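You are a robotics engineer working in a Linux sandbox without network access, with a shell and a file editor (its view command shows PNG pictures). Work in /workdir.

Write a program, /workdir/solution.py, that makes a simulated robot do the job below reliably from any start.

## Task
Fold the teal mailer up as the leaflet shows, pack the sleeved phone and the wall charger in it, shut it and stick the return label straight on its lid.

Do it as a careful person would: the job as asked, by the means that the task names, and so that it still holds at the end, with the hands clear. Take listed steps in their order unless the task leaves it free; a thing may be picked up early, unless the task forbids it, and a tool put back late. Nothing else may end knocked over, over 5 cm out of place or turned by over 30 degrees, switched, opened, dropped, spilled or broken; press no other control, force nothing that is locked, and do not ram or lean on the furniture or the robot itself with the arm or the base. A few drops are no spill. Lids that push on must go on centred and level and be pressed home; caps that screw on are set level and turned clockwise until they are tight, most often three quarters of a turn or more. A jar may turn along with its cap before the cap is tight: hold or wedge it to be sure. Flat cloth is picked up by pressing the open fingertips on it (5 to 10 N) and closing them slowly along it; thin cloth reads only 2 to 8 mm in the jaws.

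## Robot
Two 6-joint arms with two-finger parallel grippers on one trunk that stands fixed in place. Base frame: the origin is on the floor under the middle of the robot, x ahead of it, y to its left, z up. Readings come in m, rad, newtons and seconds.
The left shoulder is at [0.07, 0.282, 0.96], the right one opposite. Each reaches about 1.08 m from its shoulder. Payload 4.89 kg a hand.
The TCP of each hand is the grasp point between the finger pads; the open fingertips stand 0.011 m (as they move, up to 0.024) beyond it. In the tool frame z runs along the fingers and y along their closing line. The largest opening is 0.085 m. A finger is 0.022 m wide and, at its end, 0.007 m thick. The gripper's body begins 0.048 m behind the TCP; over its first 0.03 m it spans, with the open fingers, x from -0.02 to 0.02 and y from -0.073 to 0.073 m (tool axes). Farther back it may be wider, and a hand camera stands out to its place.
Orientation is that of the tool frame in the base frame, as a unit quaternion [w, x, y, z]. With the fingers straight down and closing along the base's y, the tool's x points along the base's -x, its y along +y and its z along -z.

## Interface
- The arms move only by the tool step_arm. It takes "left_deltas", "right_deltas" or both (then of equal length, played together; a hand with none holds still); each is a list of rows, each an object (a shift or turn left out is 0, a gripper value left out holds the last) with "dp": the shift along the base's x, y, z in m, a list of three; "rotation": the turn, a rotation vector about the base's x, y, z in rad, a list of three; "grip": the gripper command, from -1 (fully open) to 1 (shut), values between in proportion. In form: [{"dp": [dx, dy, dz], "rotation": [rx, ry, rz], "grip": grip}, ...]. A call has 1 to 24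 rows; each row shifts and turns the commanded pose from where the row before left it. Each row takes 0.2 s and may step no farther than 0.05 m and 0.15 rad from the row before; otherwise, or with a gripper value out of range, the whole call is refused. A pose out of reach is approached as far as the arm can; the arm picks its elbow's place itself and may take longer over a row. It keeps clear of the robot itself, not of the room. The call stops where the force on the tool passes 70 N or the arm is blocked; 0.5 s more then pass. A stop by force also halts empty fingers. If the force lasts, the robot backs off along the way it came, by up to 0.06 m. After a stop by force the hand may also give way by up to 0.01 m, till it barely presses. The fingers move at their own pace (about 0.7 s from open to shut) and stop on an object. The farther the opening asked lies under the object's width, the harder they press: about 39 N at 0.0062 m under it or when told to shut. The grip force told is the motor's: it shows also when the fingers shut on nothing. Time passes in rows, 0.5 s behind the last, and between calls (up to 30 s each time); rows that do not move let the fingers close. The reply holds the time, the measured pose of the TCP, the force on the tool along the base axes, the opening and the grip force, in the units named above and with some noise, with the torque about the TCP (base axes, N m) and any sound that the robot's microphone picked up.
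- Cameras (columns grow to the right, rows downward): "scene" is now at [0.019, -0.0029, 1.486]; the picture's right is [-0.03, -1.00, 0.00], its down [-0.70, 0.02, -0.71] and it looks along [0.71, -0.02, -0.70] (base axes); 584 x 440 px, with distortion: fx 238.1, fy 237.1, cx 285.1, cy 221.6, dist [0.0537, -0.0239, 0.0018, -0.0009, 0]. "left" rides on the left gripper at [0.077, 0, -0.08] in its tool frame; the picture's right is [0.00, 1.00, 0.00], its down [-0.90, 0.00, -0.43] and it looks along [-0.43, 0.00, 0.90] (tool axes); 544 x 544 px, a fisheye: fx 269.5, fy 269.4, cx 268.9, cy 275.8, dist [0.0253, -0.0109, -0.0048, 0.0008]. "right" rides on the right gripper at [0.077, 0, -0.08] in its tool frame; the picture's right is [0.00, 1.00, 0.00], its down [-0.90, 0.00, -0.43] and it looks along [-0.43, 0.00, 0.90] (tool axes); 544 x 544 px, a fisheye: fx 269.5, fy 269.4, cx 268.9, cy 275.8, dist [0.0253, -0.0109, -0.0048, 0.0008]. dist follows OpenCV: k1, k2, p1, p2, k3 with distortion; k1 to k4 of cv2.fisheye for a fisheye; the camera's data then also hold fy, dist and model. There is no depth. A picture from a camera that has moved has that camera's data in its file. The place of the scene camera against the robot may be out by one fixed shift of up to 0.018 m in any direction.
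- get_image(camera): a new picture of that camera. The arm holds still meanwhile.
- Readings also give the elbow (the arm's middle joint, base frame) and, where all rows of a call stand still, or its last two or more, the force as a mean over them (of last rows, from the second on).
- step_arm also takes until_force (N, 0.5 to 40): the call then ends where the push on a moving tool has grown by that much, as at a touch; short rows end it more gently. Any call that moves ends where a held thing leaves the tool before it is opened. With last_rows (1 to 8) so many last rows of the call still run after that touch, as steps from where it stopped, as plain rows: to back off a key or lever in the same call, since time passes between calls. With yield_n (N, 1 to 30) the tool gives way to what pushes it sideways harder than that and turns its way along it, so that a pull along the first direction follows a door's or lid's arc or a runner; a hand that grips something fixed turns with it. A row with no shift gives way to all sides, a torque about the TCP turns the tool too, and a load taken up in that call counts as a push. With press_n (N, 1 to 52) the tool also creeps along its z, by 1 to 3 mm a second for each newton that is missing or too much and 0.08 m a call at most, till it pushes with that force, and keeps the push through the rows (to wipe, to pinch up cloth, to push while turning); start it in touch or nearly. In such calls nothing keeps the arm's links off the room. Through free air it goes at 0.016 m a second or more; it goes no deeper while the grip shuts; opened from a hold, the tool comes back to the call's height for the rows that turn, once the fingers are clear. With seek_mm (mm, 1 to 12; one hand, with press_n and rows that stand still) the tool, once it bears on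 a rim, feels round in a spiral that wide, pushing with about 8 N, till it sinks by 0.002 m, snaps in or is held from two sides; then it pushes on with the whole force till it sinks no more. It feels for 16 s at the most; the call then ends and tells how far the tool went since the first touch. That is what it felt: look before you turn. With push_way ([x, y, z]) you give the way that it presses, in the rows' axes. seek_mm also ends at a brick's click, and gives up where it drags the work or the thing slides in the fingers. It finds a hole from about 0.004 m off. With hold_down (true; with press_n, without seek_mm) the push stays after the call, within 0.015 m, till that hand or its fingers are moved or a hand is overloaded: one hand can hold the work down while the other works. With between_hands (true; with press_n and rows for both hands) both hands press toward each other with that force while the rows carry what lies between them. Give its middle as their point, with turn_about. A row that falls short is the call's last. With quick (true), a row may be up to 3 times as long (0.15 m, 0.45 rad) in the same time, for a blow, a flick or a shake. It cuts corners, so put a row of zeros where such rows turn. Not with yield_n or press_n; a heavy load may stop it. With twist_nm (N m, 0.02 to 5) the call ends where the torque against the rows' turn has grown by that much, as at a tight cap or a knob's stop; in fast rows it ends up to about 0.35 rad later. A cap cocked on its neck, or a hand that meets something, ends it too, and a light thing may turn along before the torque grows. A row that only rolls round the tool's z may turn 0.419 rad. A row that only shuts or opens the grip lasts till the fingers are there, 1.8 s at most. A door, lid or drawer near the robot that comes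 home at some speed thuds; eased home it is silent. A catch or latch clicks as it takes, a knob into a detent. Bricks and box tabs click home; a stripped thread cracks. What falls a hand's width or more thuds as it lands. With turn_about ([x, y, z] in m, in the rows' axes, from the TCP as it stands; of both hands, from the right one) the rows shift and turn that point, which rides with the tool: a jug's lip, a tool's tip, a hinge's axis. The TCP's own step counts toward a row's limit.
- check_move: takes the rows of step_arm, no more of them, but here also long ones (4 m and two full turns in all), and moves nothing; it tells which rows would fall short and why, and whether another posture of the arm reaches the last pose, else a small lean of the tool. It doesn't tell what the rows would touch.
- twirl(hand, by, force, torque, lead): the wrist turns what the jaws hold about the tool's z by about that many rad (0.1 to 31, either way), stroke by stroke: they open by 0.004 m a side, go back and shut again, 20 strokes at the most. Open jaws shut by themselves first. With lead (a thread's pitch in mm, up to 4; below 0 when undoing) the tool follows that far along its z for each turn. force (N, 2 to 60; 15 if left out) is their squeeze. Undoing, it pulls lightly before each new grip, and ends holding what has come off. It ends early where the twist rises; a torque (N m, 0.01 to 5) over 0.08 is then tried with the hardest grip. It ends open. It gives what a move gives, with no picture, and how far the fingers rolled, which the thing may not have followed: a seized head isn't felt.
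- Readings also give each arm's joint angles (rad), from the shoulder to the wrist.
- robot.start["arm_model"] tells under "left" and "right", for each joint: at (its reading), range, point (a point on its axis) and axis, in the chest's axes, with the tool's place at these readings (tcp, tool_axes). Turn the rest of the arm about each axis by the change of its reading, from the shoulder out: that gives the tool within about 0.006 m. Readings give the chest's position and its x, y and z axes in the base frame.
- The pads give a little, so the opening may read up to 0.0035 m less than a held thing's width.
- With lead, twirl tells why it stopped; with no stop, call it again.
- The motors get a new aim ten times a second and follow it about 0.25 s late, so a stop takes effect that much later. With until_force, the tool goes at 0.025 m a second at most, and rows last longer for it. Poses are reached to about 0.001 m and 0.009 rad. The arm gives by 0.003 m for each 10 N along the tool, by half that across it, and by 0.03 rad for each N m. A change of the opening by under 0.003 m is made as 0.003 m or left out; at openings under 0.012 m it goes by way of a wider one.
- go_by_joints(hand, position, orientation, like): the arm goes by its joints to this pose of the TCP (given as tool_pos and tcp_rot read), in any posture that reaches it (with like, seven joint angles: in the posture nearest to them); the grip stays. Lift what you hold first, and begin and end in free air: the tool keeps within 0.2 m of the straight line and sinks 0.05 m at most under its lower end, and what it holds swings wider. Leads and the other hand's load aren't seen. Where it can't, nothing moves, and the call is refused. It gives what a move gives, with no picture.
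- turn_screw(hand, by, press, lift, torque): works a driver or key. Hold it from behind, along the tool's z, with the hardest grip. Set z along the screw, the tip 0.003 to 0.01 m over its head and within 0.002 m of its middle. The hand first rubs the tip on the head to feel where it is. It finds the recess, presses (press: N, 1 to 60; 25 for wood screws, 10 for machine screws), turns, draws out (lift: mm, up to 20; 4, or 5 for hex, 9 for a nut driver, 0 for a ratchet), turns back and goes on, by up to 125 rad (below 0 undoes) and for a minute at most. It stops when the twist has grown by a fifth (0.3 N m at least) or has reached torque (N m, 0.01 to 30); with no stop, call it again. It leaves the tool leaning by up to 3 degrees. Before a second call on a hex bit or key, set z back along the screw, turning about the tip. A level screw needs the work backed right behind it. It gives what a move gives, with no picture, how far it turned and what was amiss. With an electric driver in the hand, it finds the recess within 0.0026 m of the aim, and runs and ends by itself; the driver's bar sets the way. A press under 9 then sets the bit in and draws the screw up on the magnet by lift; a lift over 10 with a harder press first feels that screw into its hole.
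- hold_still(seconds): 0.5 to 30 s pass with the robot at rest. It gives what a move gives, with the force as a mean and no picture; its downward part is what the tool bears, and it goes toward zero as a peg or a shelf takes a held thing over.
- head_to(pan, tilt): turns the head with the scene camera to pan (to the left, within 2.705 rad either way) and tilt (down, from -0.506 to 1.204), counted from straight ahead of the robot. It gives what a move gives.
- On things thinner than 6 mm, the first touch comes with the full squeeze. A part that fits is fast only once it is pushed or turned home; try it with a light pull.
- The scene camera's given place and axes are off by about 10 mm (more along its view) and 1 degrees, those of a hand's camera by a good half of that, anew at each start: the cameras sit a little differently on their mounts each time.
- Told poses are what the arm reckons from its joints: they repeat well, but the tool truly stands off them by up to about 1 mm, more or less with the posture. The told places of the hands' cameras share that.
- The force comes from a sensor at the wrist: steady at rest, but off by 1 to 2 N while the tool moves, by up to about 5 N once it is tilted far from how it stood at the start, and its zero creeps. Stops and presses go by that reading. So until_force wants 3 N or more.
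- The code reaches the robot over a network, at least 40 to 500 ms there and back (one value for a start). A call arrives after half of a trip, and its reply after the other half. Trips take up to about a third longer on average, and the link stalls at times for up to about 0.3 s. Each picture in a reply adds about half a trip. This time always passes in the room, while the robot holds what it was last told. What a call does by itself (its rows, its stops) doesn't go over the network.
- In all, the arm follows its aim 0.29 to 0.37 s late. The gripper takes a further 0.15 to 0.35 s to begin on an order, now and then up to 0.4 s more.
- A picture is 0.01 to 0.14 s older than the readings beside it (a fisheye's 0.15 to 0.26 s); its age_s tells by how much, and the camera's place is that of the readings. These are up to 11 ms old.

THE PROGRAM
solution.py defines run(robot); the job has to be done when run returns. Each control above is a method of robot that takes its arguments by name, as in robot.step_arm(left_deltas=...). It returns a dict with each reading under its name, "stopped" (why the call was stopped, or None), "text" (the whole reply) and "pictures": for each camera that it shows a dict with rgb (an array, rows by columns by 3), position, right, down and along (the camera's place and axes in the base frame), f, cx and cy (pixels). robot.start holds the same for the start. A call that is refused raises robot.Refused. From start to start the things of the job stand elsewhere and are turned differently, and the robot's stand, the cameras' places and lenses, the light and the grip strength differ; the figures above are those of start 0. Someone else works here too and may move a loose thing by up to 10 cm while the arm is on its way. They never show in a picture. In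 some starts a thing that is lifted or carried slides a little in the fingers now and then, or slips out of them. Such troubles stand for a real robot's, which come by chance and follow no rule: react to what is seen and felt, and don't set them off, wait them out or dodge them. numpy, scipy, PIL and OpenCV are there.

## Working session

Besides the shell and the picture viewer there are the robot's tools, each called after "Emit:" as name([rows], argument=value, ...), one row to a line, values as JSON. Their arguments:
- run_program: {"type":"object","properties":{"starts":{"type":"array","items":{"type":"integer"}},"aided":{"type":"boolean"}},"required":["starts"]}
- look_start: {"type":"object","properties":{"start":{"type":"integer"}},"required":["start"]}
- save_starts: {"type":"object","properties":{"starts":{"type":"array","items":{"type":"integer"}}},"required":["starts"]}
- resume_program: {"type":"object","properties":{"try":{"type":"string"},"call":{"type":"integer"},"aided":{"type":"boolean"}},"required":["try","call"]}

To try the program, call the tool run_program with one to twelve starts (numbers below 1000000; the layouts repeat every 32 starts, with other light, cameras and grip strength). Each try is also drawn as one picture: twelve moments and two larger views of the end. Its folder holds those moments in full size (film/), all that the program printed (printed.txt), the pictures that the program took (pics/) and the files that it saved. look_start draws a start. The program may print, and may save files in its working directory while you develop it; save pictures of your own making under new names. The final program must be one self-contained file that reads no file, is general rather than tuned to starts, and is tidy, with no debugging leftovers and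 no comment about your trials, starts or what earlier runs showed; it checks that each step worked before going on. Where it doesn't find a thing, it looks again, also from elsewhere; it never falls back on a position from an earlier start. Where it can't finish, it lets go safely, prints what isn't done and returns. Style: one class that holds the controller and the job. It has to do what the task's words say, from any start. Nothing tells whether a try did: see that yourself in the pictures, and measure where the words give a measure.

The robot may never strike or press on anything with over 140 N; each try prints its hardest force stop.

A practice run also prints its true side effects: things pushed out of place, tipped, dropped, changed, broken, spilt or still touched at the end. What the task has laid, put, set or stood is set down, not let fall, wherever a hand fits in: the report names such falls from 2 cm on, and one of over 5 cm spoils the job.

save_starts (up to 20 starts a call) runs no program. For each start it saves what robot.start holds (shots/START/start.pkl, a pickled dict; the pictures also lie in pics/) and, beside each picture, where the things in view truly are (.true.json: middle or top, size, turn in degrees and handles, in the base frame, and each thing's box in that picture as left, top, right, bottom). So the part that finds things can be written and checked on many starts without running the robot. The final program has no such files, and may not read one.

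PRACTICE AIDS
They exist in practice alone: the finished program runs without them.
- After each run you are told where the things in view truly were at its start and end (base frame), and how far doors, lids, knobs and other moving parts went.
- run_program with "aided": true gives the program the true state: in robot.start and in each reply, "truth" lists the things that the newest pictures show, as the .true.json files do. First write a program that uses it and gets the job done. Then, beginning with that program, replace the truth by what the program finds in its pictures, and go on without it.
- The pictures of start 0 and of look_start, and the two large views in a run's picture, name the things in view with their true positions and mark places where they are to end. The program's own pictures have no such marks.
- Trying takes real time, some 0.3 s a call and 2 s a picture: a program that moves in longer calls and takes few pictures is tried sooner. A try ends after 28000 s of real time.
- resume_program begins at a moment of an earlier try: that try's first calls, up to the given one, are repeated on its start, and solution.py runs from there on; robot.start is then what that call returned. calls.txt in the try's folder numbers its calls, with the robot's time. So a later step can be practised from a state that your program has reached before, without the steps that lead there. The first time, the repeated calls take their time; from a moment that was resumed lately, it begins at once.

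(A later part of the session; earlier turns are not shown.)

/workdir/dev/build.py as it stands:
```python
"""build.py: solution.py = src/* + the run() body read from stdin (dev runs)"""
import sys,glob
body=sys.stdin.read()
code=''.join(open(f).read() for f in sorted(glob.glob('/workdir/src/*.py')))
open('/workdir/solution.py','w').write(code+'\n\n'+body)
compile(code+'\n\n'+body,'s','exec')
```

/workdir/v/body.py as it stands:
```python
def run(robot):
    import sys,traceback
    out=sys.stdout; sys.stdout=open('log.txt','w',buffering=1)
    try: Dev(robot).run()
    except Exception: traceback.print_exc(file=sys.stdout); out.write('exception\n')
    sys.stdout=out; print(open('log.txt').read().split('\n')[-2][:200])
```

```bash
cd /workdir; grep -E "^ *[0-9.]+ #[0-9]+ ---|check|While|Not done|Trace|Error|saw (phone|charger|held|label|survey)" v/o0.txt | cut -c1-130 | tail -50
```

```text
      saw charger q0.70 [l] err [0.1 2.2] -0.7
 20.9 #21 --- fold the back wall up:  box(-0 0 y-0 t0) l(-351 -56 291)F(0 0 0)w2 r(174 63 290)F(0 0 0)w2
 87.7 #56 --- fold the front wall up: B=95 Lid=1 lBE=-8 rBE=-8 rW=4 box(0 -0 y-0 t0) l(-177 22 4)F(-0 -0 27)w1 r(108 -32 266)F(0 0
111.1 #68 --- fold the left ears in: F=100 lFE=-6 lT=0 lI=0 rFE=-6 box(0 1 y0 t0) l(-106 -46 266)F(0 0 0)w2 r(16 25 6)F(0 0 23)w1
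133.2 #76 --- fold the right ears in: F=82 lFE=99 box(1 3 y-1 t0) l(-106 -48 266)F(0 0 0)w2 r(15 24 6)F(0 0 23)w1
162.4 #89 --- raise the right wall: F=84 rFE=97 rBE=92 box(0 2 y0 t0) l(-17 8 6)F(-0 -0 23)w1 r(105 -46 266)F(0 0 0)w2
181.5 #96 --- stand the walls upright: lBE=92 rO=43 rT=40 rI=4 box(0 2 y0 t0) l(-17 8 6)F(-0 -0 23)w1 r(105 -45 266)F(0 0 0)w2
194.8 #102 --- lock the right wall: rO=42 box(0 1 y-0 t0) l(-17 7 6)F(-0 -0 23)w1 r(105 -46 266)F(0 0 0)w2
214.4 #112 --- raise the left wall:  box(0 1 y-0 t0) l(-17 7 6)F(-0 0 23)w1 r(105 -46 266)F(0 0 0)w2
249.4 #134 --- lock the left wall: lO=39 lT=32 lI=12 box(-1 2 y0 t0) l(-105 -46 266)F(0 0 0)w2 r(17 8 6)F(0 -0 23)w1
269.0 #144 --- fold the left wing:  box(-0 1 y0 t0) l(-105 -46 266)F(0 0 0)w2 r(17 8 6)F(0 -0 22)w1
286.1 #152 --- fold the right wing: F=87 Lid=-19 lW=101 box(-0 1 y-0 t0) l(-105 -5 304)F(0 0 0)w2 r(104 -45 266)F(0 0 0)w2
311.3 #165 --- fold the tuck flap: Lid=-19 rW=101 box(-1 1 y-0 t0) l(-106 -45 266)F(0 0 0)w2 r(104 -5 304)F(0 0 0)w2
331.0 #177 --- draw the mailer onto the table: Lid=-25 Tuck=49 box(0 1 y-1 t0) l(-18 5 6)F(-0 -0 23)w1 r(104 -51 266)F(0 0 0)w2
344.8 #187 --- pack the phone: Lid=-21 lW=99 rW=99 box(-0 1 y-0 t0) l(-105 -41 266)F(0 0 0)w1 r(106 -41 266)F(0 0 0)w2
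      saw phone q0.73 [l] err [ 0.3 -0.1] 0.1
      saw label q1.00 [l] err [0.1 2. ] 0.1
      saw charger q0.72 [l] err [ 5.7 -4.5] -88.6
      saw phone q0.58 [l] err [ 3.8 -1. ] 0.8
      saw phone q0.48 [l] err [-0.9  2.1] -0.1
      saw phone q0.48 [l] err [-1.   1.9] -0.0
395.4 #225 --- pack the charger:  box(-0 1 y-0 t0) l(-13 3 222)F(0 0 0)w2 r(108 -47 255)F(0 0 0)w2
      saw label q1.00 [l] err [0.1 2. ] 0.1
      saw charger q0.75 [l] err [ 0.6 -9.8] 1.3
      saw charger q0.65 [l] err [-1.5  0.3] 0.3
      saw charger q0.70 [l] err [-1.5  0.5] -0.7
      saw charger q0.75 [l] err [-1.6  0.4] -1.0
426.4 #250 --- lower the lid:  box(0 0 y-0 t0) l(-16 4 223)F(0 0 0)w2 r(106 -45 266)F(0 0 0)w2
446.4 #261 --- shut the lid: Lid=28 box(1 1 y-1 t0) phone(2 -2 11 y2 t0) charg(1 -7 30 y-91 t0) l(-98 5 57)F(-5 -0 25)w1 r(101 -40
463.9 #269 --- lay the label on the lid: lW=95 box(-1 2 y-0 t0) l(-109 -45 264)F(0 0 0)w2 r(192 38 65)F(0 0 0)w2
      saw label q1.00 [l] err [0.  2.1] -0.0
      saw label q0.99 [l] err [1.3 2.1] 0.0
      saw held label q0.00 [r] [0. 0. 0.]
The check after trying to lay the label on the lid has failed.
485.2 #284 --- lay the label on the lid: Tuck=90 box(-0 1 y-0 t0) l(21 -23 128)F(0 0 0)w32 r(40 19 264)F(0 0 0)w2
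      saw label q1.00 [l] err [0. 2.] 0.1
      saw label q0.99 [l] err [1.3 2.1] 0.1
      saw held label q0.00 [r] [0. 0. 0.]
The check after trying to lay the label on the lid has failed.
507.1 #299 --- lay the label on the lid:  box(0 1 y-0 t0) l(20 -23 128)F(0 0 0)w32 r(40 19 264)F(0 0 0)w1
      saw label q1.00 [l] err [0. 2.] 0.1
      saw label q0.99 [l] err [1.3 2.1] 0.1
      saw held label q0.00 [r] [0. 0. 0.]
The check after trying to lay the label on the lid has failed.
529.0 #314 --- lay the label on the lid: F=83 Tuck=93 box(0 1 y-0 t0) l(20 -23 128)F(0 0 0)w32 r(40 19 264)F(0 0 0)w1
      saw label q1.00 [l] err [0. 2.] 0.1
      saw label q0.99 [l] err [1.3 2.1] 0.1
      saw held label q0.00 [r] [0. 0. 0.]
The check after trying to lay the label on the lid has failed.
Not done: lay the label on the lid; press the label on straight
```

```bash
cd /workdir; python3 dev/build.py < v/body.py; rm -rf v/src_v7; cp -r src v/src_v7
```

```text
(no output)
```

Emit:
run_program(starts=[32,33,36,38,39,42,45,46,49,50,53,54], aided=true)

```text
start 32: the program ran to its end; ended at 614 s after 291 calls; force stops 0; side effects: none; picture: runs/047_start32/film.png
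truly, at the start (base frame, m): teal mailer middle [0.759, -0.109, 0.741], turned -109.0 degrees; sleeved phone middle [0.713, 0.157, 0.748], turned 75.0 degrees; teal mailer inside top [0.763, -0.111, 0.743], turned -109.0 degrees; wall charger middle [0.907, 0.265, 0.751], turned -97.0 degrees; return label middle [0.878, 0.15, 0.793], turned -120.0 degrees; teal mailer right inner wall middle [0.701, -0.281, 0.741], turned to 0.0 degrees (shut 90.0, open 0.0); teal mailer right front ear middle [0.648, -0.186, 0.741], turned to -0.0 degrees (shut 90.0, open 0.0); teal mailer right wall top middle [0.711, -0.251, 0.741], turned to 0.0 degrees (shut 90.0, open 0.0); teal mailer right outer wall middle [0.721, -0.221, 0.741], turned to -0.0 degrees (shut 90.0, open 0.0); orange silicone pad middle [0.707, 0.423, 0.753], turned -90.0 degrees; teal mailer right back ear middle [0.8, -0.237, 0.741], turned to 0.0 degrees (shut 90.0, open 0.0); teal mailer front wall middle [0.682, -0.083, 0.741], turned to 0.0 degrees (shut 90.0, open 0.0); pressure plate middle [0.795, 0.423, 0.755], turned -90.0 degrees; teal mailer left front ear middle [0.717, 0.019, 0.741], turned to -0.0 degrees (shut 90.0, open 0.0); steel label block middle [0.893, 0.141, 0.766], turned -120.0 degrees; grey press parts mat middle [0.811, 0.423, 0.745], turned -90.0 degrees
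truly, at the end (base frame, m): return label middle [0.7, -0.177, 0.799], turned -92.0 degrees; teal mailer right wall top middle [0.699, -0.243, 0.799], turned to 93.3 degrees (shut 90.0, open 0.0); teal mailer left wall top middle [0.705, -0.073, 0.799], turned to 93.5 degrees (shut 90.0, open 0.0); teal mailer right lid wing middle [0.701, -0.233, 0.776], turned to 95.3 degrees (shut 90.0, open 0.0); teal mailer left lid wing middle [0.706, -0.084, 0.776], turned to 98.5 degrees (shut 90.0, open 0.0); teal mailer right outer wall middle [0.699, -0.246, 0.771], turned to 89.5 degrees (shut 90.0, open 0.0); teal mailer left outer wall middle [0.705, -0.069, 0.771], turned to 89.5 degrees (shut 90.0, open 0.0); teal mailer right inner wall middle [0.699, -0.239, 0.771], turned to 86.0 degrees (shut 90.0, open 0.0); teal mailer left inner wall middle [0.705, -0.077, 0.771], turned to 85.8 degrees (shut 90.0, open 0.0); teal mailer lid middle [0.703, -0.158, 0.797], turned to 91.5 degrees (shut 90.0, open 0.0); teal mailer front wall middle [0.649, -0.156, 0.77], turned to 89.3 degrees (shut 90.0, open 0.0); teal mailer tuck flap middle [0.652, -0.156, 0.769], turned to 88.0 degrees (shut 90.0, open 0.0); teal mailer back wall middle [0.754, -0.16, 0.771], turned to 91.1 degrees (shut 90.0, open 0.0); steel label block middle [0.893, 0.141, 0.766], turned -120.0 degrees
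truly, parts that move: teal mailer right inner wall turns from 90 (shut) to 0 (open) degrees: 0 at the start, 0 to 110.2 on the way, 86 at the end; teal mailer right front ear turns from 90 (shut) to 0 (open) degrees: -0 at the start, -74.8 to 159.6 on the way, 89.5 at the end; teal mailer right wall top turns from 90 (shut) to 0 (open) degrees: 0 at the start, 0 to 95 on the way, 93.3 at the end; teal mailer right outer wall turns from 90 (shut) to 0 (open) degrees: -0 at the start, -0 to 92.7 on the way, 89.5 at the end; teal mailer right back ear turns from 90 (shut) to 0 (open) degrees: 0 at the start, -37.8 to 156.2 on the way, 89.5 at the end; teal mailer front wall turns from 90 (shut) to 0 (open) degrees: 0 at the start, -0.6 to 160.1 on the way, 89.3 at the end; teal mailer left front ear turns from 90 (shut) to 0 (open) degrees: -0 at the start, -74.8 to 161.6 on the way, 89.5 at the end; teal mailer left wall top turns from 90 (shut) to 0 (open) degrees: 0 at the start, -0.2 to 99.3 on the way, 93.5 at the end
The mailer is folded, packed, shut and labelled.

start 33: the program ran to its end; ended at 660 s after 286 calls; force stops 0; side effects: none; picture: runs/047_start33/film.png
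truly, at the start (base frame, m): teal mailer middle [0.751, -0.172, 0.741], turned -53.0 degrees; sleeved phone middle [0.76, 0.109, 0.748], turned 169.0 degrees; teal mailer inside top [0.755, -0.17, 0.743], turned -53.0 degrees; wall charger middle [0.877, 0.192, 0.751], turned -4.0 degrees; return label middle [0.887, 0.109, 0.793], turned -124.0 degrees; teal mailer front wall middle [0.686, -0.22, 0.741], turned to 0.0 degrees (shut 90.0, open 0.0); teal mailer right front ear middle [0.751, -0.306, 0.741], turned to -0.0 degrees (shut 90.0, open 0.0); teal mailer left front ear middle [0.623, -0.133, 0.741], turned to -0.0 degrees (shut 90.0, open 0.0); teal mailer right outer wall middle [0.821, -0.266, 0.741], turned to -0.0 degrees (shut 90.0, open 0.0); teal mailer left outer wall middle [0.681, -0.078, 0.741], turned to -0.0 degrees (shut 90.0, open 0.0); teal mailer right wall top middle [0.841, -0.292, 0.741], turned to 0.0 degrees (shut 90.0, open 0.0); teal mailer back wall middle [0.817, -0.123, 0.741], turned to -0.0 degrees (shut 90.0, open 0.0); teal mailer left wall top middle [0.662, -0.052, 0.741], turned to 0.0 degrees (shut 90.0, open 0.0); teal mailer right inner wall middle [0.859, -0.318, 0.741], turned to 0.0 degrees (shut 90.0, open 0.0); teal mailer right back ear middle [0.88, -0.211, 0.741], turned to 0.0 degrees (shut 90.0, open 0.0); teal mailer left back ear middle [0.752, -0.038, 0.741], turned to 0.0 degrees (shut 90.0, open 0.0)
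truly, at the end (base frame, m): return label middle [0.7, -0.193, 0.799], turned -91.0 degrees; teal mailer left wall top middle [0.702, -0.088, 0.799], turned to 93.5 degrees (shut 90.0, open 0.0); teal mailer right wall top middle [0.701, -0.259, 0.799], turned to 94.4 degrees (shut 90.0, open 0.0); teal mailer left lid wing middle [0.703, -0.1, 0.776], turned to 98.9 degrees (shut 90.0, open 0.0); teal mailer right lid wing middle [0.702, -0.248, 0.776], turned to 97.1 degrees (shut 90.0, open 0.0); teal mailer left outer wall middle [0.702, -0.085, 0.771], turned to 89.5 degrees (shut 90.0, open 0.0); teal mailer right outer wall middle [0.701, -0.262, 0.771], turned to 89.5 degrees (shut 90.0, open 0.0); teal mailer left inner wall middle [0.702, -0.092, 0.771], turned to 85.7 degrees (shut 90.0, open 0.0); teal mailer right inner wall middle [0.701, -0.255, 0.771], turned to 84.9 degrees (shut 90.0, open 0.0); teal mailer lid middle [0.702, -0.173, 0.797], turned to 91.5 degrees (shut 90.0, open 0.0); teal mailer front wall middle [0.649, -0.173, 0.77], turned to 89.3 degrees (shut 90.0, open 0.0); teal mailer tuck flap middle [0.652, -0.173, 0.769], turned to 88.0 degrees (shut 90.0, open 0.0); teal mailer back wall middle [0.753, -0.174, 0.771], turned to 91.1 degrees (shut 90.0, open 0.0); steel label block middle [0.901, 0.1, 0.766], turned -124.0 degrees
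truly, parts that move: teal mailer front wall turns from 90 (shut) to 0 (open) degrees: 0 at the start, -0.7 to 160.4 on the way, 89.3 at the end; teal mailer right front ear turns from 90 (shut) to 0 (open) degrees: -0 at the start, -76 to 162.9 on the way, 89.5 at the end; teal mailer left front ear turns from 90 (shut) to 0 (open) degrees: -0 at the start, -76 to 162.9 on the way, 89.5 at the end; teal mailer right outer wall turns from 90 (shut) to 0 (open) degrees: -0 at the start, -0 to 92.1 on the way, 89.5 at the end; teal mailer left outer wall turns from 90 (shut) to 0 (open) degrees: -0 at the start, -0 to 90.4 on the way, 89.5 at the end; teal mailer right wall top turns from 90 (shut) to 0 (open) degrees: 0 at the start, 0 to 95.1 on the way, 94.4 at the end; teal mailer back wall turns from 90 (shut) to 0 (open) degrees: -0 at the start, -0.5 to 153.4 on the way, 91.1 at the end; teal mailer left wall top turns from 90 (shut) to 0 (open) degrees: 0 at the start, -0.3 to 99.1 on the way, 93.5 at the end
The mailer is folded, packed, shut and labelled.

start 36: the program ran to its end; ended at 695 s after 296 calls; force stops 0; side effects: none; picture: runs/047_start36/film.png
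truly, at the start (base frame, m): teal mailer middle [0.791, -0.126, 0.741], turned 36.0 degrees; sleeved phone middle [0.74, 0.23, 0.748], turned 22.0 degrees; teal mailer inside top [0.788, -0.123, 0.743], turned 36.0 degrees; wall charger middle [0.869, 0.108, 0.751], turned 152.0 degrees; return label middle [0.873, 0.246, 0.793], turned -110.0 degrees; teal mailer left inner wall middle [0.644, -0.234, 0.741], turned to 0.0 degrees (shut 90.0, open 0.0); teal mailer left wall top middle [0.67, -0.215, 0.741], turned to 0.0 degrees (shut 90.0, open 0.0); teal mailer left back ear middle [0.656, -0.126, 0.741], turned to 0.0 degrees (shut 90.0, open 0.0); teal mailer left outer wall middle [0.696, -0.196, 0.741], turned to -0.0 degrees (shut 90.0, open 0.0); teal mailer left lid wing middle [0.616, -0.054, 0.741], turned to 0.0 degrees (shut 90.0, open 0.0); teal mailer left front ear middle [0.751, -0.255, 0.741], turned to -0.0 degrees (shut 90.0, open 0.0); teal mailer back wall middle [0.742, -0.06, 0.741], turned to -0.0 degrees (shut 90.0, open 0.0); teal mailer lid middle [0.695, 0.004, 0.741], turned to -0.0 degrees (shut 90.0, open 0.0); teal mailer front wall middle [0.839, -0.192, 0.741], turned to 0.0 degrees (shut 90.0, open 0.0); teal mailer tuck flap middle [0.65, 0.065, 0.741], turned to -0.0 degrees (shut 90.0, open 0.0); teal mailer right back ear middle [0.83, 0.002, 0.741], turned to 0.0 degrees (shut 90.0, open 0.0)
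truly, at the end (base frame, m): return label middle [0.649, -0.145, 0.799], turned -90.0 degrees; teal mailer right wall top middle [0.649, -0.211, 0.799], turned to 92.8 degrees (shut 90.0, open 0.0); teal mailer left wall top middle [0.648, -0.041, 0.799], turned to 93.2 degrees (shut 90.0, open 0.0); teal mailer right lid wing middle [0.65, -0.201, 0.776], turned to 95.7 degrees (shut 90.0, open 0.0); teal mailer left lid wing middle [0.649, -0.052, 0.776], turned to 99.1 degrees (shut 90.0, open 0.0); teal mailer right outer wall middle [0.649, -0.215, 0.771], turned to 89.5 degrees (shut 90.0, open 0.0); teal mailer left outer wall middle [0.648, -0.038, 0.771], turned to 89.5 degrees (shut 90.0, open 0.0); teal mailer right inner wall middle [0.649, -0.207, 0.771], turned to 86.4 degrees (shut 90.0, open 0.0); teal mailer left inner wall middle [0.648, -0.045, 0.771], turned to 86.1 degrees (shut 90.0, open 0.0); teal mailer lid middle [0.649, -0.126, 0.797], turned to 91.5 degrees (shut 90.0, open 0.0); teal mailer front wall middle [0.595, -0.126, 0.77], turned to 89.3 degrees (shut 90.0, open 0.0); teal mailer tuck flap middle [0.598, -0.126, 0.769], turned to 88.0 degrees (shut 90.0, open 0.0); teal mailer back wall middle [0.7, -0.126, 0.771], turned to 91.1 degrees (shut 90.0, open 0.0)
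truly, parts that move: teal mailer left inner wall turns from 90 (shut) to 0 (open) degrees: 0 at the start, 0 to 109.5 on the way, 86.1 at the end; teal mailer left wall top turns from 90 (shut) to 0 (open) degrees: 0 at the start, -0.3 to 99.1 on the way, 93.2 at the end; teal mailer left back ear turns from 90 (shut) to 0 (open) degrees: 0 at the start, -42.6 to 157 on the way, 90 at the end; teal mailer left outer wall turns from 90 (shut) to 0 (open) degrees: -0 at the start, -0 to 90.4 on the way, 89.5 at the end; teal mailer left lid wing turns from 90 (shut) to 0 (open) degrees: 0 at the start, 0 to 172 on the way, 99.1 at the end; teal mailer left front ear turns from 90 (shut) to 0 (open) degrees: -0 at the start, -76.2 to 160.9 on the way, 89.5 at the end; teal mailer back wall turns from 90 (shut) to 0 (open) degrees: -0 at the start, -0.4 to 154.2 on the way, 91.1 at the end; teal mailer lid turns from 90 (shut) to 0 (open) degrees: -0 at the start, -62 to 91.5 on the way, 91.5 at the end
The mailer is folded, packed, shut and labelled.

start 38: the program ran to its end; ended at 634 s after 283 calls; force stops 0; side effects: none; picture: runs/047_start38/film.png
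truly, at the start (base frame, m): teal mailer middle [0.709, -0.104, 0.741], turned -120.0 degrees; sleeved phone middle [0.735, 0.158, 0.748], turned 82.0 degrees; teal mailer inside top [0.712, -0.106, 0.743], turned -120.0 degrees; wall charger middle [0.824, 0.205, 0.751], turned -64.0 degrees; return label middle [0.946, 0.058, 0.793], turned -119.0 degrees; orange silicone pad middle [0.657, 0.373, 0.753], turned -90.0 degrees; teal mailer right outer wall middle [0.651, -0.206, 0.741], turned to -0.0 degrees (shut 90.0, open 0.0); pressure plate middle [0.745, 0.373, 0.755], turned -90.0 degrees; teal mailer right wall top middle [0.635, -0.234, 0.741], turned to 0.0 degrees (shut 90.0, open 0.0); teal mailer right inner wall middle [0.619, -0.262, 0.741], turned to 0.0 degrees (shut 90.0, open 0.0); teal mailer right back ear middle [0.725, -0.237, 0.741], turned to 0.0 degrees (shut 90.0, open 0.0); teal mailer right front ear middle [0.586, -0.158, 0.741], turned to -0.0 degrees (shut 90.0, open 0.0); grey press parts mat middle [0.761, 0.373, 0.745], turned -90.0 degrees; brass thumb nut middle [0.667, 0.474, 0.748], turned -90.0 degrees; teal mailer back wall middle [0.78, -0.144, 0.741], turned to -0.0 degrees (shut 90.0, open 0.0); teal mailer front wall middle [0.638, -0.064, 0.741], turned to 0.0 degrees (shut 90.0, open 0.0)
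truly, at the end (base frame, m): return label middle [0.649, -0.173, 0.799], turned -91.0 degrees; teal mailer right wall top middle [0.646, -0.239, 0.799], turned to 93.5 degrees (shut 90.0, open 0.0); teal mailer left wall top middle [0.651, -0.069, 0.799], turned to 92.9 degrees (shut 90.0, open 0.0); teal mailer right lid wing middle [0.648, -0.228, 0.776], turned to 96.7 degrees (shut 90.0, open 0.0); teal mailer left lid wing middle [0.652, -0.08, 0.776], turned to 98.8 degrees (shut 90.0, open 0.0); teal mailer right outer wall middle [0.646, -0.242, 0.771], turned to 89.5 degrees (shut 90.0, open 0.0); teal mailer right inner wall middle [0.646, -0.235, 0.771], turned to 85.7 degrees (shut 90.0, open 0.0); teal mailer lid middle [0.649, -0.154, 0.797], turned to 91.5 degrees (shut 90.0, open 0.0); teal mailer left outer wall middle [0.651, -0.065, 0.771], turned to 89.5 degrees (shut 90.0, open 0.0); teal mailer left inner wall middle [0.651, -0.073, 0.771], turned to 86.4 degrees (shut 90.0, open 0.0); teal mailer front wall middle [0.596, -0.152, 0.77], turned to 89.3 degrees (shut 90.0, open 0.0); teal mailer tuck flap middle [0.599, -0.152, 0.769], turned to 88.0 degrees (shut 90.0, open 0.0); teal mailer back wall middle [0.701, -0.155, 0.771], turned to 91.1 degrees (shut 90.0, open 0.0)
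truly, parts that move: teal mailer right outer wall turns from 90 (shut) to 0 (open) degrees: -0 at the start, -0 to 92.5 on the way, 89.5 at the end; teal mailer right wall top turns from 90 (shut) to 0 (open) degrees: 0 at the start, 0 to 97.4 on the way, 93.5 at the end; teal mailer right inner wall turns from 90 (shut) to 0 (open) degrees: 0 at the start, 0 to 108.7 on the way, 85.7 at the end; teal mailer right back ear turns from 90 (shut) to 0 (open) degrees: 0 at the start, -46 to 155.6 on the way, 89.5 at the end; teal mailer right front ear turns from 90 (shut) to 0 (open) degrees: -0 at the start, -74.1 to 161.6 on the way, 89.4 at the end; teal mailer back wall turns from 90 (shut) to 0 (open) degrees: -0 at the start, -0.4 to 155.4 on the way, 91.1 at the end; teal mailer front wall turns from 90 (shut) to 0 (open) degrees: 0 at the start, -0.5 to 159.8 on the way, 89.3 at the end; teal mailer left front ear turns from 90 (shut) to 0 (open) degrees: -0 at the start, -74.1 to 161.6 on the way, 89.4 at the end
The mailer is folded, packed, shut and labelled.

start 39: the program ran to its end; ended at 629 s after 296 calls; force stops 0; side effects: none; picture: runs/047_start39/film.png
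truly, at the start (base frame, m): teal mailer middle [0.72, -0.083, 0.741], turned -95.0 degrees; sleeved phone middle [0.701, 0.245, 0.748], turned 107.0 degrees; teal mailer inside top [0.724, -0.084, 0.743], turned -95.0 degrees; wall charger middle [0.94, 0.275, 0.751], turned -149.0 degrees; return label middle [0.879, 0.191, 0.793], turned -103.0 degrees; teal mailer right front ear middle [0.63, -0.184, 0.741], turned to -0.0 degrees (shut 90.0, open 0.0); teal mailer right outer wall middle [0.709, -0.2, 0.741], turned to -0.0 degrees (shut 90.0, open 0.0); teal mailer right wall top middle [0.707, -0.233, 0.741], turned to 0.0 degrees (shut 90.0, open 0.0); teal mailer front wall middle [0.639, -0.076, 0.741], turned to 0.0 degrees (shut 90.0, open 0.0); teal mailer right inner wall middle [0.704, -0.264, 0.741], turned to 0.0 degrees (shut 90.0, open 0.0); orange silicone pad middle [0.657, 0.423, 0.753], turned -90.0 degrees; teal mailer right back ear middle [0.79, -0.198, 0.741], turned to 0.0 degrees (shut 90.0, open 0.0); teal mailer back wall middle [0.801, -0.09, 0.741], turned to -0.0 degrees (shut 90.0, open 0.0); brass thumb nut middle [0.667, 0.524, 0.748], turned -90.0 degrees; teal mailer left front ear middle [0.649, 0.031, 0.741], turned to -0.0 degrees (shut 90.0, open 0.0); pressure plate middle [0.745, 0.423, 0.755], turned -90.0 degrees
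truly, at the end (base frame, m): return label middle [0.649, -0.131, 0.799], turned -92.0 degrees; teal mailer left wall top middle [0.653, -0.027, 0.799], turned to 92.7 degrees (shut 90.0, open 0.0); teal mailer right wall top middle [0.648, -0.197, 0.799], turned to 93.0 degrees (shut 90.0, open 0.0); teal mailer left lid wing middle [0.654, -0.038, 0.776], turned to 98.4 degrees (shut 90.0, open 0.0); teal mailer right lid wing middle [0.649, -0.187, 0.776], turned to 95.7 degrees (shut 90.0, open 0.0); teal mailer left outer wall middle [0.653, -0.024, 0.771], turned to 89.5 degrees (shut 90.0, open 0.0); teal mailer right outer wall middle [0.648, -0.201, 0.771], turned to 89.5 degrees (shut 90.0, open 0.0); teal mailer left inner wall middle [0.653, -0.031, 0.771], turned to 86.5 degrees (shut 90.0, open 0.0); teal mailer right inner wall middle [0.648, -0.194, 0.771], turned to 86.3 degrees (shut 90.0, open 0.0); teal mailer lid middle [0.651, -0.112, 0.797], turned to 91.5 degrees (shut 90.0, open 0.0); teal mailer front wall middle [0.598, -0.111, 0.77], turned to 89.3 degrees (shut 90.0, open 0.0); teal mailer tuck flap middle [0.601, -0.111, 0.769], turned to 88.0 degrees (shut 90.0, open 0.0); teal mailer back wall middle [0.702, -0.114, 0.771], turned to 91.1 degrees (shut 90.0, open 0.0); steel label block middle [0.895, 0.187, 0.766], turned -103.0 degrees
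truly, parts that move: teal mailer right front ear turns from 90 (shut) to 0 (open) degrees: -0 at the start, -76.1 to 160 on the way, 89.5 at the end; teal mailer right outer wall turns from 90 (shut) to 0 (open) degrees: -0 at the start, -0 to 92.5 on the way, 89.5 at the end; teal mailer right wall top turns from 90 (shut) to 0 (open) degrees: 0 at the start, 0 to 94.4 on the way, 93 at the end; teal mailer front wall turns from 90 (shut) to 0 (open) degrees: 0 at the start, -0.5 to 160.4 on the way, 89.3 at the end; teal mailer right inner wall turns from 90 (shut) to 0 (open) degrees: 0 at the start, 0 to 109.4 on the way, 86.3 at the end; teal mailer right back ear turns from 90 (shut) to 0 (open) degrees: 0 at the start, -41.6 to 154.5 on the way, 89.5 at the end; teal mailer back wall turns from 90 (shut) to 0 (open) degrees: -0 at the start, -0.3 to 154 on the way, 91.1 at the end; teal mailer left front ear turns from 90 (shut) to 0 (open) degrees: -0 at the start, -76.1 to 162.3 on the way, 89.5 at the end
The mailer is folded, packed, shut and labelled.

start 42: the program ran to its end; ended at 584 s after 274 calls; force stops 0; side effects: none; picture: runs/047_start42/film.png
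truly, at the start (base frame, m): teal mailer middle [0.695, -0.137, 0.741], turned -115.0 degrees; sleeved phone middle [0.674, 0.112, 0.748], turned 3.0 degrees; teal mailer inside top [0.698, -0.138, 0.743], turned -115.0 degrees; wall charger middle [0.89, 0.201, 0.751], turned -31.0 degrees; return label middle [0.777, 0.154, 0.793], turned -77.0 degrees; teal mailer right front ear middle [0.576, -0.2, 0.741], turned to -0.0 degrees (shut 90.0, open 0.0); teal mailer right outer wall middle [0.644, -0.243, 0.741], turned to -0.0 degrees (shut 90.0, open 0.0); teal mailer right wall top middle [0.63, -0.272, 0.741], turned to 0.0 degrees (shut 90.0, open 0.0); teal mailer right inner wall middle [0.617, -0.301, 0.741], turned to 0.0 degrees (shut 90.0, open 0.0); teal mailer front wall middle [0.621, -0.102, 0.741], turned to 0.0 degrees (shut 90.0, open 0.0); teal mailer right back ear middle [0.721, -0.268, 0.741], turned to 0.0 degrees (shut 90.0, open 0.0); teal mailer back wall middle [0.768, -0.172, 0.741], turned to -0.0 degrees (shut 90.0, open 0.0); orange silicone pad middle [0.657, 0.373, 0.753], turned -90.0 degrees; steel label block middle [0.793, 0.158, 0.766], turned -77.0 degrees; teal mailer left front ear middle [0.669, -0.005, 0.741], turned to -0.0 degrees (shut 90.0, open 0.0); teal mailer right lid wing middle [0.799, -0.295, 0.741], turned to 0.0 degrees (shut 90.0, open 0.0)
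truly, at the end (base frame, m): return label middle [0.649, -0.184, 0.799], turned -91.0 degrees; teal mailer right wall top middle [0.648, -0.251, 0.799], turned to 94.1 degrees (shut 90.0, open 0.0); teal mailer left wall top middle [0.652, -0.081, 0.799], turned to 92.7 degrees (shut 90.0, open 0.0); teal mailer right lid wing middle [0.649, -0.241, 0.776], turned to 96.4 degrees (shut 90.0, open 0.0); teal mailer left lid wing middle [0.653, -0.092, 0.776], turned to 98.6 degrees (shut 90.0, open 0.0); teal mailer right outer wall middle [0.648, -0.255, 0.771], turned to 89.5 degrees (shut 90.0, open 0.0); teal mailer right inner wall middle [0.648, -0.247, 0.771], turned to 85.2 degrees (shut 90.0, open 0.0); teal mailer left outer wall middle [0.653, -0.078, 0.771], turned to 89.5 degrees (shut 90.0, open 0.0); teal mailer lid middle [0.651, -0.166, 0.797], turned to 91.5 degrees (shut 90.0, open 0.0); teal mailer left inner wall middle [0.652, -0.085, 0.771], turned to 86.6 degrees (shut 90.0, open 0.0); teal mailer front wall middle [0.598, -0.165, 0.77], turned to 89.3 degrees (shut 90.0, open 0.0); teal mailer tuck flap middle [0.601, -0.165, 0.769], turned to 88.1 degrees (shut 90.0, open 0.0); teal mailer back wall middle [0.702, -0.167, 0.771], turned to 91.1 degrees (shut 90.0, open 0.0); steel label block middle [0.793, 0.158, 0.766], turned -77.0 degrees
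truly, parts that move: teal mailer right front ear turns from 90 (shut) to 0 (open) degrees: -0 at the start, -75.4 to 159.7 on the way, 89.5 at the end; teal mailer right outer wall turns from 90 (shut) to 0 (open) degrees: -0 at the start, -0 to 92 on the way, 89.5 at the end; teal mailer right wall top turns from 90 (shut) to 0 (open) degrees: 0 at the start, 0 to 94.9 on the way, 94.1 at the end; teal mailer right inner wall turns from 90 (shut) to 0 (open) degrees: 0 at the start, 0 to 109.5 on the way, 85.2 at the end; teal mailer front wall turns from 90 (shut) to 0 (open) degrees: 0 at the start, -0.6 to 160.2 on the way, 89.3 at the end; teal mailer right back ear turns from 90 (shut) to 0 (open) degrees: 0 at the start, -42.6 to 155.7 on the way, 89.5 at the end; teal mailer back wall turns from 90 (shut) to 0 (open) degrees: -0 at the start, -0.3 to 154.3 on the way, 91.1 at the end; teal mailer left front ear turns from 90 (shut) to 0 (open) degrees: -0 at the start, -75.4 to 160.8 on the way, 89.5 at the end
The mailer is folded, packed, shut and labelled.

start 45: the program ran to its end; ended at 547 s after 275 calls; force stops 0; side effects: none; picture: runs/047_start45/film.png
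truly, at the start (base frame, m): teal mailer middle [0.792, -0.209, 0.741], turned -47.0 degrees; sleeved phone middle [0.785, 0.072, 0.748], turned 159.0 degrees; teal mailer inside top [0.795, -0.206, 0.743], turned -47.0 degrees; wall charger middle [0.836, 0.189, 0.751], turned 11.0 degrees; return label middle [0.952, 0.099, 0.793], turned -79.0 degrees; teal mailer left front ear middle [0.66, -0.185, 0.741], turned to -0.0 degrees (shut 90.0, open 0.0); teal mailer front wall middle [0.733, -0.265, 0.741], turned to 0.0 degrees (shut 90.0, open 0.0); orange silicone pad middle [0.707, 0.323, 0.753], turned -90.0 degrees; teal mailer left outer wall middle [0.712, -0.123, 0.741], turned to -0.0 degrees (shut 90.0, open 0.0); teal mailer left wall top middle [0.69, -0.1, 0.741], turned to 0.0 degrees (shut 90.0, open 0.0); teal mailer left inner wall middle [0.668, -0.077, 0.741], turned to 0.0 degrees (shut 90.0, open 0.0); teal mailer right front ear middle [0.807, -0.343, 0.741], turned to -0.0 degrees (shut 90.0, open 0.0); pressure plate middle [0.795, 0.323, 0.755], turned -90.0 degrees; grey press parts mat middle [0.811, 0.323, 0.745], turned -90.0 degrees; teal mailer left back ear middle [0.777, -0.076, 0.741], turned to 0.0 degrees (shut 90.0, open 0.0); brass thumb nut middle [0.717, 0.424, 0.748], turned -90.0 degrees
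truly, at the end (base frame, m): return label middle [0.7, -0.206, 0.799], turned -92.0 degrees; teal mailer left wall top middle [0.7, -0.102, 0.799], turned to 92.1 degrees (shut 90.0, open 0.0); teal mailer right wall top middle [0.698, -0.272, 0.799], turned to 93.2 degrees (shut 90.0, open 0.0); teal mailer left lid wing middle [0.701, -0.113, 0.776], turned to 98.2 degrees (shut 90.0, open 0.0); teal mailer right lid wing middle [0.699, -0.262, 0.776], turned to 95.0 degrees (shut 90.0, open 0.0); teal mailer left outer wall middle [0.7, -0.099, 0.771], turned to 89.5 degrees (shut 90.0, open 0.0); teal mailer left inner wall middle [0.7, -0.106, 0.771], turned to 87.2 degrees (shut 90.0, open 0.0); teal mailer right outer wall middle [0.697, -0.276, 0.771], turned to 89.5 degrees (shut 90.0, open 0.0); teal mailer right inner wall middle [0.698, -0.269, 0.771], turned to 86.1 degrees (shut 90.0, open 0.0); teal mailer lid middle [0.699, -0.187, 0.797], turned to 91.5 degrees (shut 90.0, open 0.0); teal mailer front wall middle [0.646, -0.186, 0.77], turned to 89.3 degrees (shut 90.0, open 0.0); teal mailer tuck flap middle [0.649, -0.186, 0.769], turned to 88.0 degrees (shut 90.0, open 0.0); teal mailer back wall middle [0.751, -0.188, 0.771], turned to 91.1 degrees (shut 90.0, open 0.0); steel label block middle [0.968, 0.102, 0.766], turned -79.0 degrees
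truly, parts that move: teal mailer left front ear turns from 90 (shut) to 0 (open) degrees: -0 at the start, -75.1 to 160.3 on the way, 89.4 at the end; teal mailer front wall turns from 90 (shut) to 0 (open) degrees: 0 at the start, -0.7 to 160.1 on the way, 89.3 at the end; teal mailer left outer wall turns from 90 (shut) to 0 (open) degrees: -0 at the start, -0.1 to 90.4 on the way, 89.5 at the end; teal mailer left wall top turns from 90 (shut) to 0 (open) degrees: 0 at the start, -0.2 to 99.3 on the way, 92.1 at the end; teal mailer left inner wall turns from 90 (shut) to 0 (open) degrees: 0 at the start, 0 to 109.4 on the way, 87.2 at the end; teal mailer right front ear turns from 90 (shut) to 0 (open) degrees: -0 at the start, -75.1 to 162.4 on the way, 89.5 at the end; teal mailer left back ear turns from 90 (shut) to 0 (open) degrees: 0 at the start, -38.9 to 153.2 on the way, 90 at the end; teal mailer right outer wall turns from 90 (shut) to 0 (open) degrees: -0 at the start, -0 to 92.6 on the way, 89.5 at the end
The mailer is folded, packed, shut and labelled.

start 46: the program ran to its end; ended at 573 s after 289 calls; force stops 0; side effects: none; picture: runs/047_start46/film.png
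truly, at the start (base frame, m): teal mailer middle [0.792, -0.177, 0.741], turned 140.0 degrees; sleeved phone middle [0.817, 0.19, 0.748], turned 93.0 degrees; teal mailer inside top [0.79, -0.18, 0.743], turned 140.0 degrees; wall charger middle [0.748, 0.062, 0.751], turned -50.0 degrees; return label middle [0.85, 0.045, 0.793], turned -105.0 degrees; teal mailer right lid wing middle [0.613, -0.239, 0.741], turned to 0.0 degrees (shut 90.0, open 0.0); teal mailer right back ear middle [0.658, -0.17, 0.741], turned to 0.0 degrees (shut 90.0, open 0.0); orange silicone pad middle [0.707, 0.373, 0.753], turned -90.0 degrees; teal mailer tuck flap middle [0.64, -0.36, 0.741], turned to -0.0 degrees (shut 90.0, open 0.0); teal mailer lid middle [0.689, -0.301, 0.741], turned to -0.0 degrees (shut 90.0, open 0.0); teal mailer right inner wall middle [0.652, -0.061, 0.741], turned to 0.0 degrees (shut 90.0, open 0.0); teal mailer right wall top middle [0.677, -0.081, 0.741], turned to 0.0 degrees (shut 90.0, open 0.0); teal mailer right outer wall middle [0.702, -0.102, 0.741], turned to -0.0 degrees (shut 90.0, open 0.0); teal mailer back wall middle [0.74, -0.24, 0.741], turned to -0.0 degrees (shut 90.0, open 0.0); pressure plate middle [0.795, 0.373, 0.755], turned -90.0 degrees; brass thumb nut middle [0.717, 0.474, 0.748], turned -90.0 degrees
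truly, at the end (base frame, m): return label middle [0.698, -0.208, 0.799], turned -94.0 degrees; teal mailer right wall top middle [0.694, -0.274, 0.799], turned to 93.3 degrees (shut 90.0, open 0.0); teal mailer left wall top middle [0.704, -0.104, 0.8], turned to 89.3 degrees (shut 90.0, open 0.0); teal mailer right lid wing middle [0.696, -0.264, 0.776], turned to 95.2 degrees (shut 90.0, open 0.0); teal mailer left lid wing middle [0.705, -0.115, 0.776], turned to 97.3 degrees (shut 90.0, open 0.0); teal mailer right outer wall middle [0.694, -0.277, 0.771], turned to 89.5 degrees (shut 90.0, open 0.0); teal mailer left outer wall middle [0.704, -0.1, 0.771], turned to 89.5 degrees (shut 90.0, open 0.0); teal mailer right inner wall middle [0.694, -0.27, 0.771], turned to 86.0 degrees (shut 90.0, open 0.0); teal mailer left inner wall middle [0.704, -0.107, 0.771], turned to 90.0 degrees (shut 90.0, open 0.0); teal mailer lid middle [0.7, -0.189, 0.797], turned to 91.5 degrees (shut 90.0, open 0.0); teal mailer front wall middle [0.646, -0.186, 0.77], turned to 89.3 degrees (shut 90.0, open 0.0); teal mailer tuck flap middle [0.649, -0.186, 0.769], turned to 88.0 degrees (shut 90.0, open 0.0); teal mailer back wall middle [0.751, -0.192, 0.771], turned to 91.1 degrees (shut 90.0, open 0.0); steel label block middle [0.867, 0.041, 0.766], turned -105.0 degrees
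truly, parts that move: teal mailer right lid wing turns from 90 (shut) to 0 (open) degrees: 0 at the start, 0 to 172 on the way, 95.2 at the end; teal mailer right back ear turns from 90 (shut) to 0 (open) degrees: 0 at the start, -42.3 to 157.8 on the way, 89.5 at the end; teal mailer tuck flap turns from 90 (shut) to 0 (open) degrees: -0 at the start, -0 to 115 on the way, 88 at the end; teal mailer lid turns from 90 (shut) to 0 (open) degrees: -0 at the start, -62 to 91.5 on the way, 91.5 at the end; teal mailer right inner wall turns from 90 (shut) to 0 (open) degrees: 0 at the start, 0 to 109.4 on the way, 86 at the end; teal mailer right wall top turns from 90 (shut) to 0 (open) degrees: 0 at the start, 0 to 94.9 on the way, 93.3 at the end; teal mailer right outer wall turns from 90 (shut) to 0 (open) degrees: -0 at the start, -0 to 92.3 on the way, 89.5 at the end; teal mailer back wall turns from 90 (shut) to 0 (open) degrees: -0 at the start, -0.4 to 154.1 on the way, 91.1 at the end
The mailer is folded, packed, shut and labelled.

start 49: the program ran to its end; ended at 628 s after 294 calls; force stops 0; side effects: none; picture: runs/047_start49/film.png
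truly, at the start (base frame, m): teal mailer middle [0.789, -0.213, 0.741], turned 145.0 degrees; sleeved phone middle [0.687, 0.127, 0.748], turned 61.0 degrees; teal mailer inside top [0.787, -0.216, 0.743], turned 145.0 degrees; wall charger middle [0.64, 0.006, 0.751], turned 12.0 degrees; return label middle [0.902, 0.062, 0.793], turned -84.0 degrees; orange silicone pad middle [0.657, 0.323, 0.753], turned -90.0 degrees; pressure plate middle [0.745, 0.323, 0.755], turned -90.0 degrees; grey press parts mat middle [0.761, 0.323, 0.745], turned -90.0 degrees; brass thumb nut middle [0.667, 0.424, 0.748], turned -90.0 degrees; teal mailer tuck flap middle [0.652, -0.407, 0.741], turned to -0.0 degrees (shut 90.0, open 0.0); teal mailer lid middle [0.696, -0.345, 0.741], turned to -0.0 degrees (shut 90.0, open 0.0); red clamp bar middle [0.825, 0.323, 0.755], turned -90.0 degrees; teal mailer left lid wing middle [0.776, -0.402, 0.741], turned to 0.0 degrees (shut 90.0, open 0.0); teal mailer right lid wing middle [0.616, -0.289, 0.741], turned to 0.0 degrees (shut 90.0, open 0.0); teal mailer back wall middle [0.742, -0.28, 0.741], turned to -0.0 degrees (shut 90.0, open 0.0); brass thumb nut middle [0.667, 0.478, 0.748], turned -90.0 degrees
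truly, at the end (base frame, m): return label middle [0.65, -0.258, 0.799], turned -94.0 degrees; teal mailer left wall top middle [0.658, -0.153, 0.8], turned to 89.0 degrees (shut 90.0, open 0.0); teal mailer right wall top middle [0.646, -0.323, 0.799], turned to 93.3 degrees (shut 90.0, open 0.0); teal mailer right lid wing middle [0.648, -0.313, 0.776], turned to 95.6 degrees (shut 90.0, open 0.0); teal mailer left front ear middle [0.628, -0.151, 0.769], turned to 89.4 degrees (shut 90.0, open 0.0); teal mailer left lid wing middle [0.658, -0.164, 0.776], turned to 98.4 degrees (shut 90.0, open 0.0); teal mailer right outer wall middle [0.646, -0.326, 0.771], turned to 89.5 degrees (shut 90.0, open 0.0); teal mailer left outer wall middle [0.658, -0.149, 0.771], turned to 89.5 degrees (shut 90.0, open 0.0); teal mailer left inner wall middle [0.658, -0.157, 0.771], turned to 90.3 degrees (shut 90.0, open 0.0); teal mailer right inner wall middle [0.646, -0.319, 0.771], turned to 86.0 degrees (shut 90.0, open 0.0); teal mailer lid middle [0.652, -0.238, 0.797], turned to 91.5 degrees (shut 90.0, open 0.0); teal mailer front wall middle [0.599, -0.234, 0.77], turned to 89.3 degrees (shut 90.0, open 0.0); teal mailer tuck flap middle [0.602, -0.234, 0.769], turned to 88.0 degrees (shut 90.0, open 0.0); teal mailer back wall middle [0.704, -0.241, 0.771], turned to 91.1 degrees (shut 90.0, open 0.0); steel label block middle [0.919, 0.064, 0.766], turned -84.0 degrees
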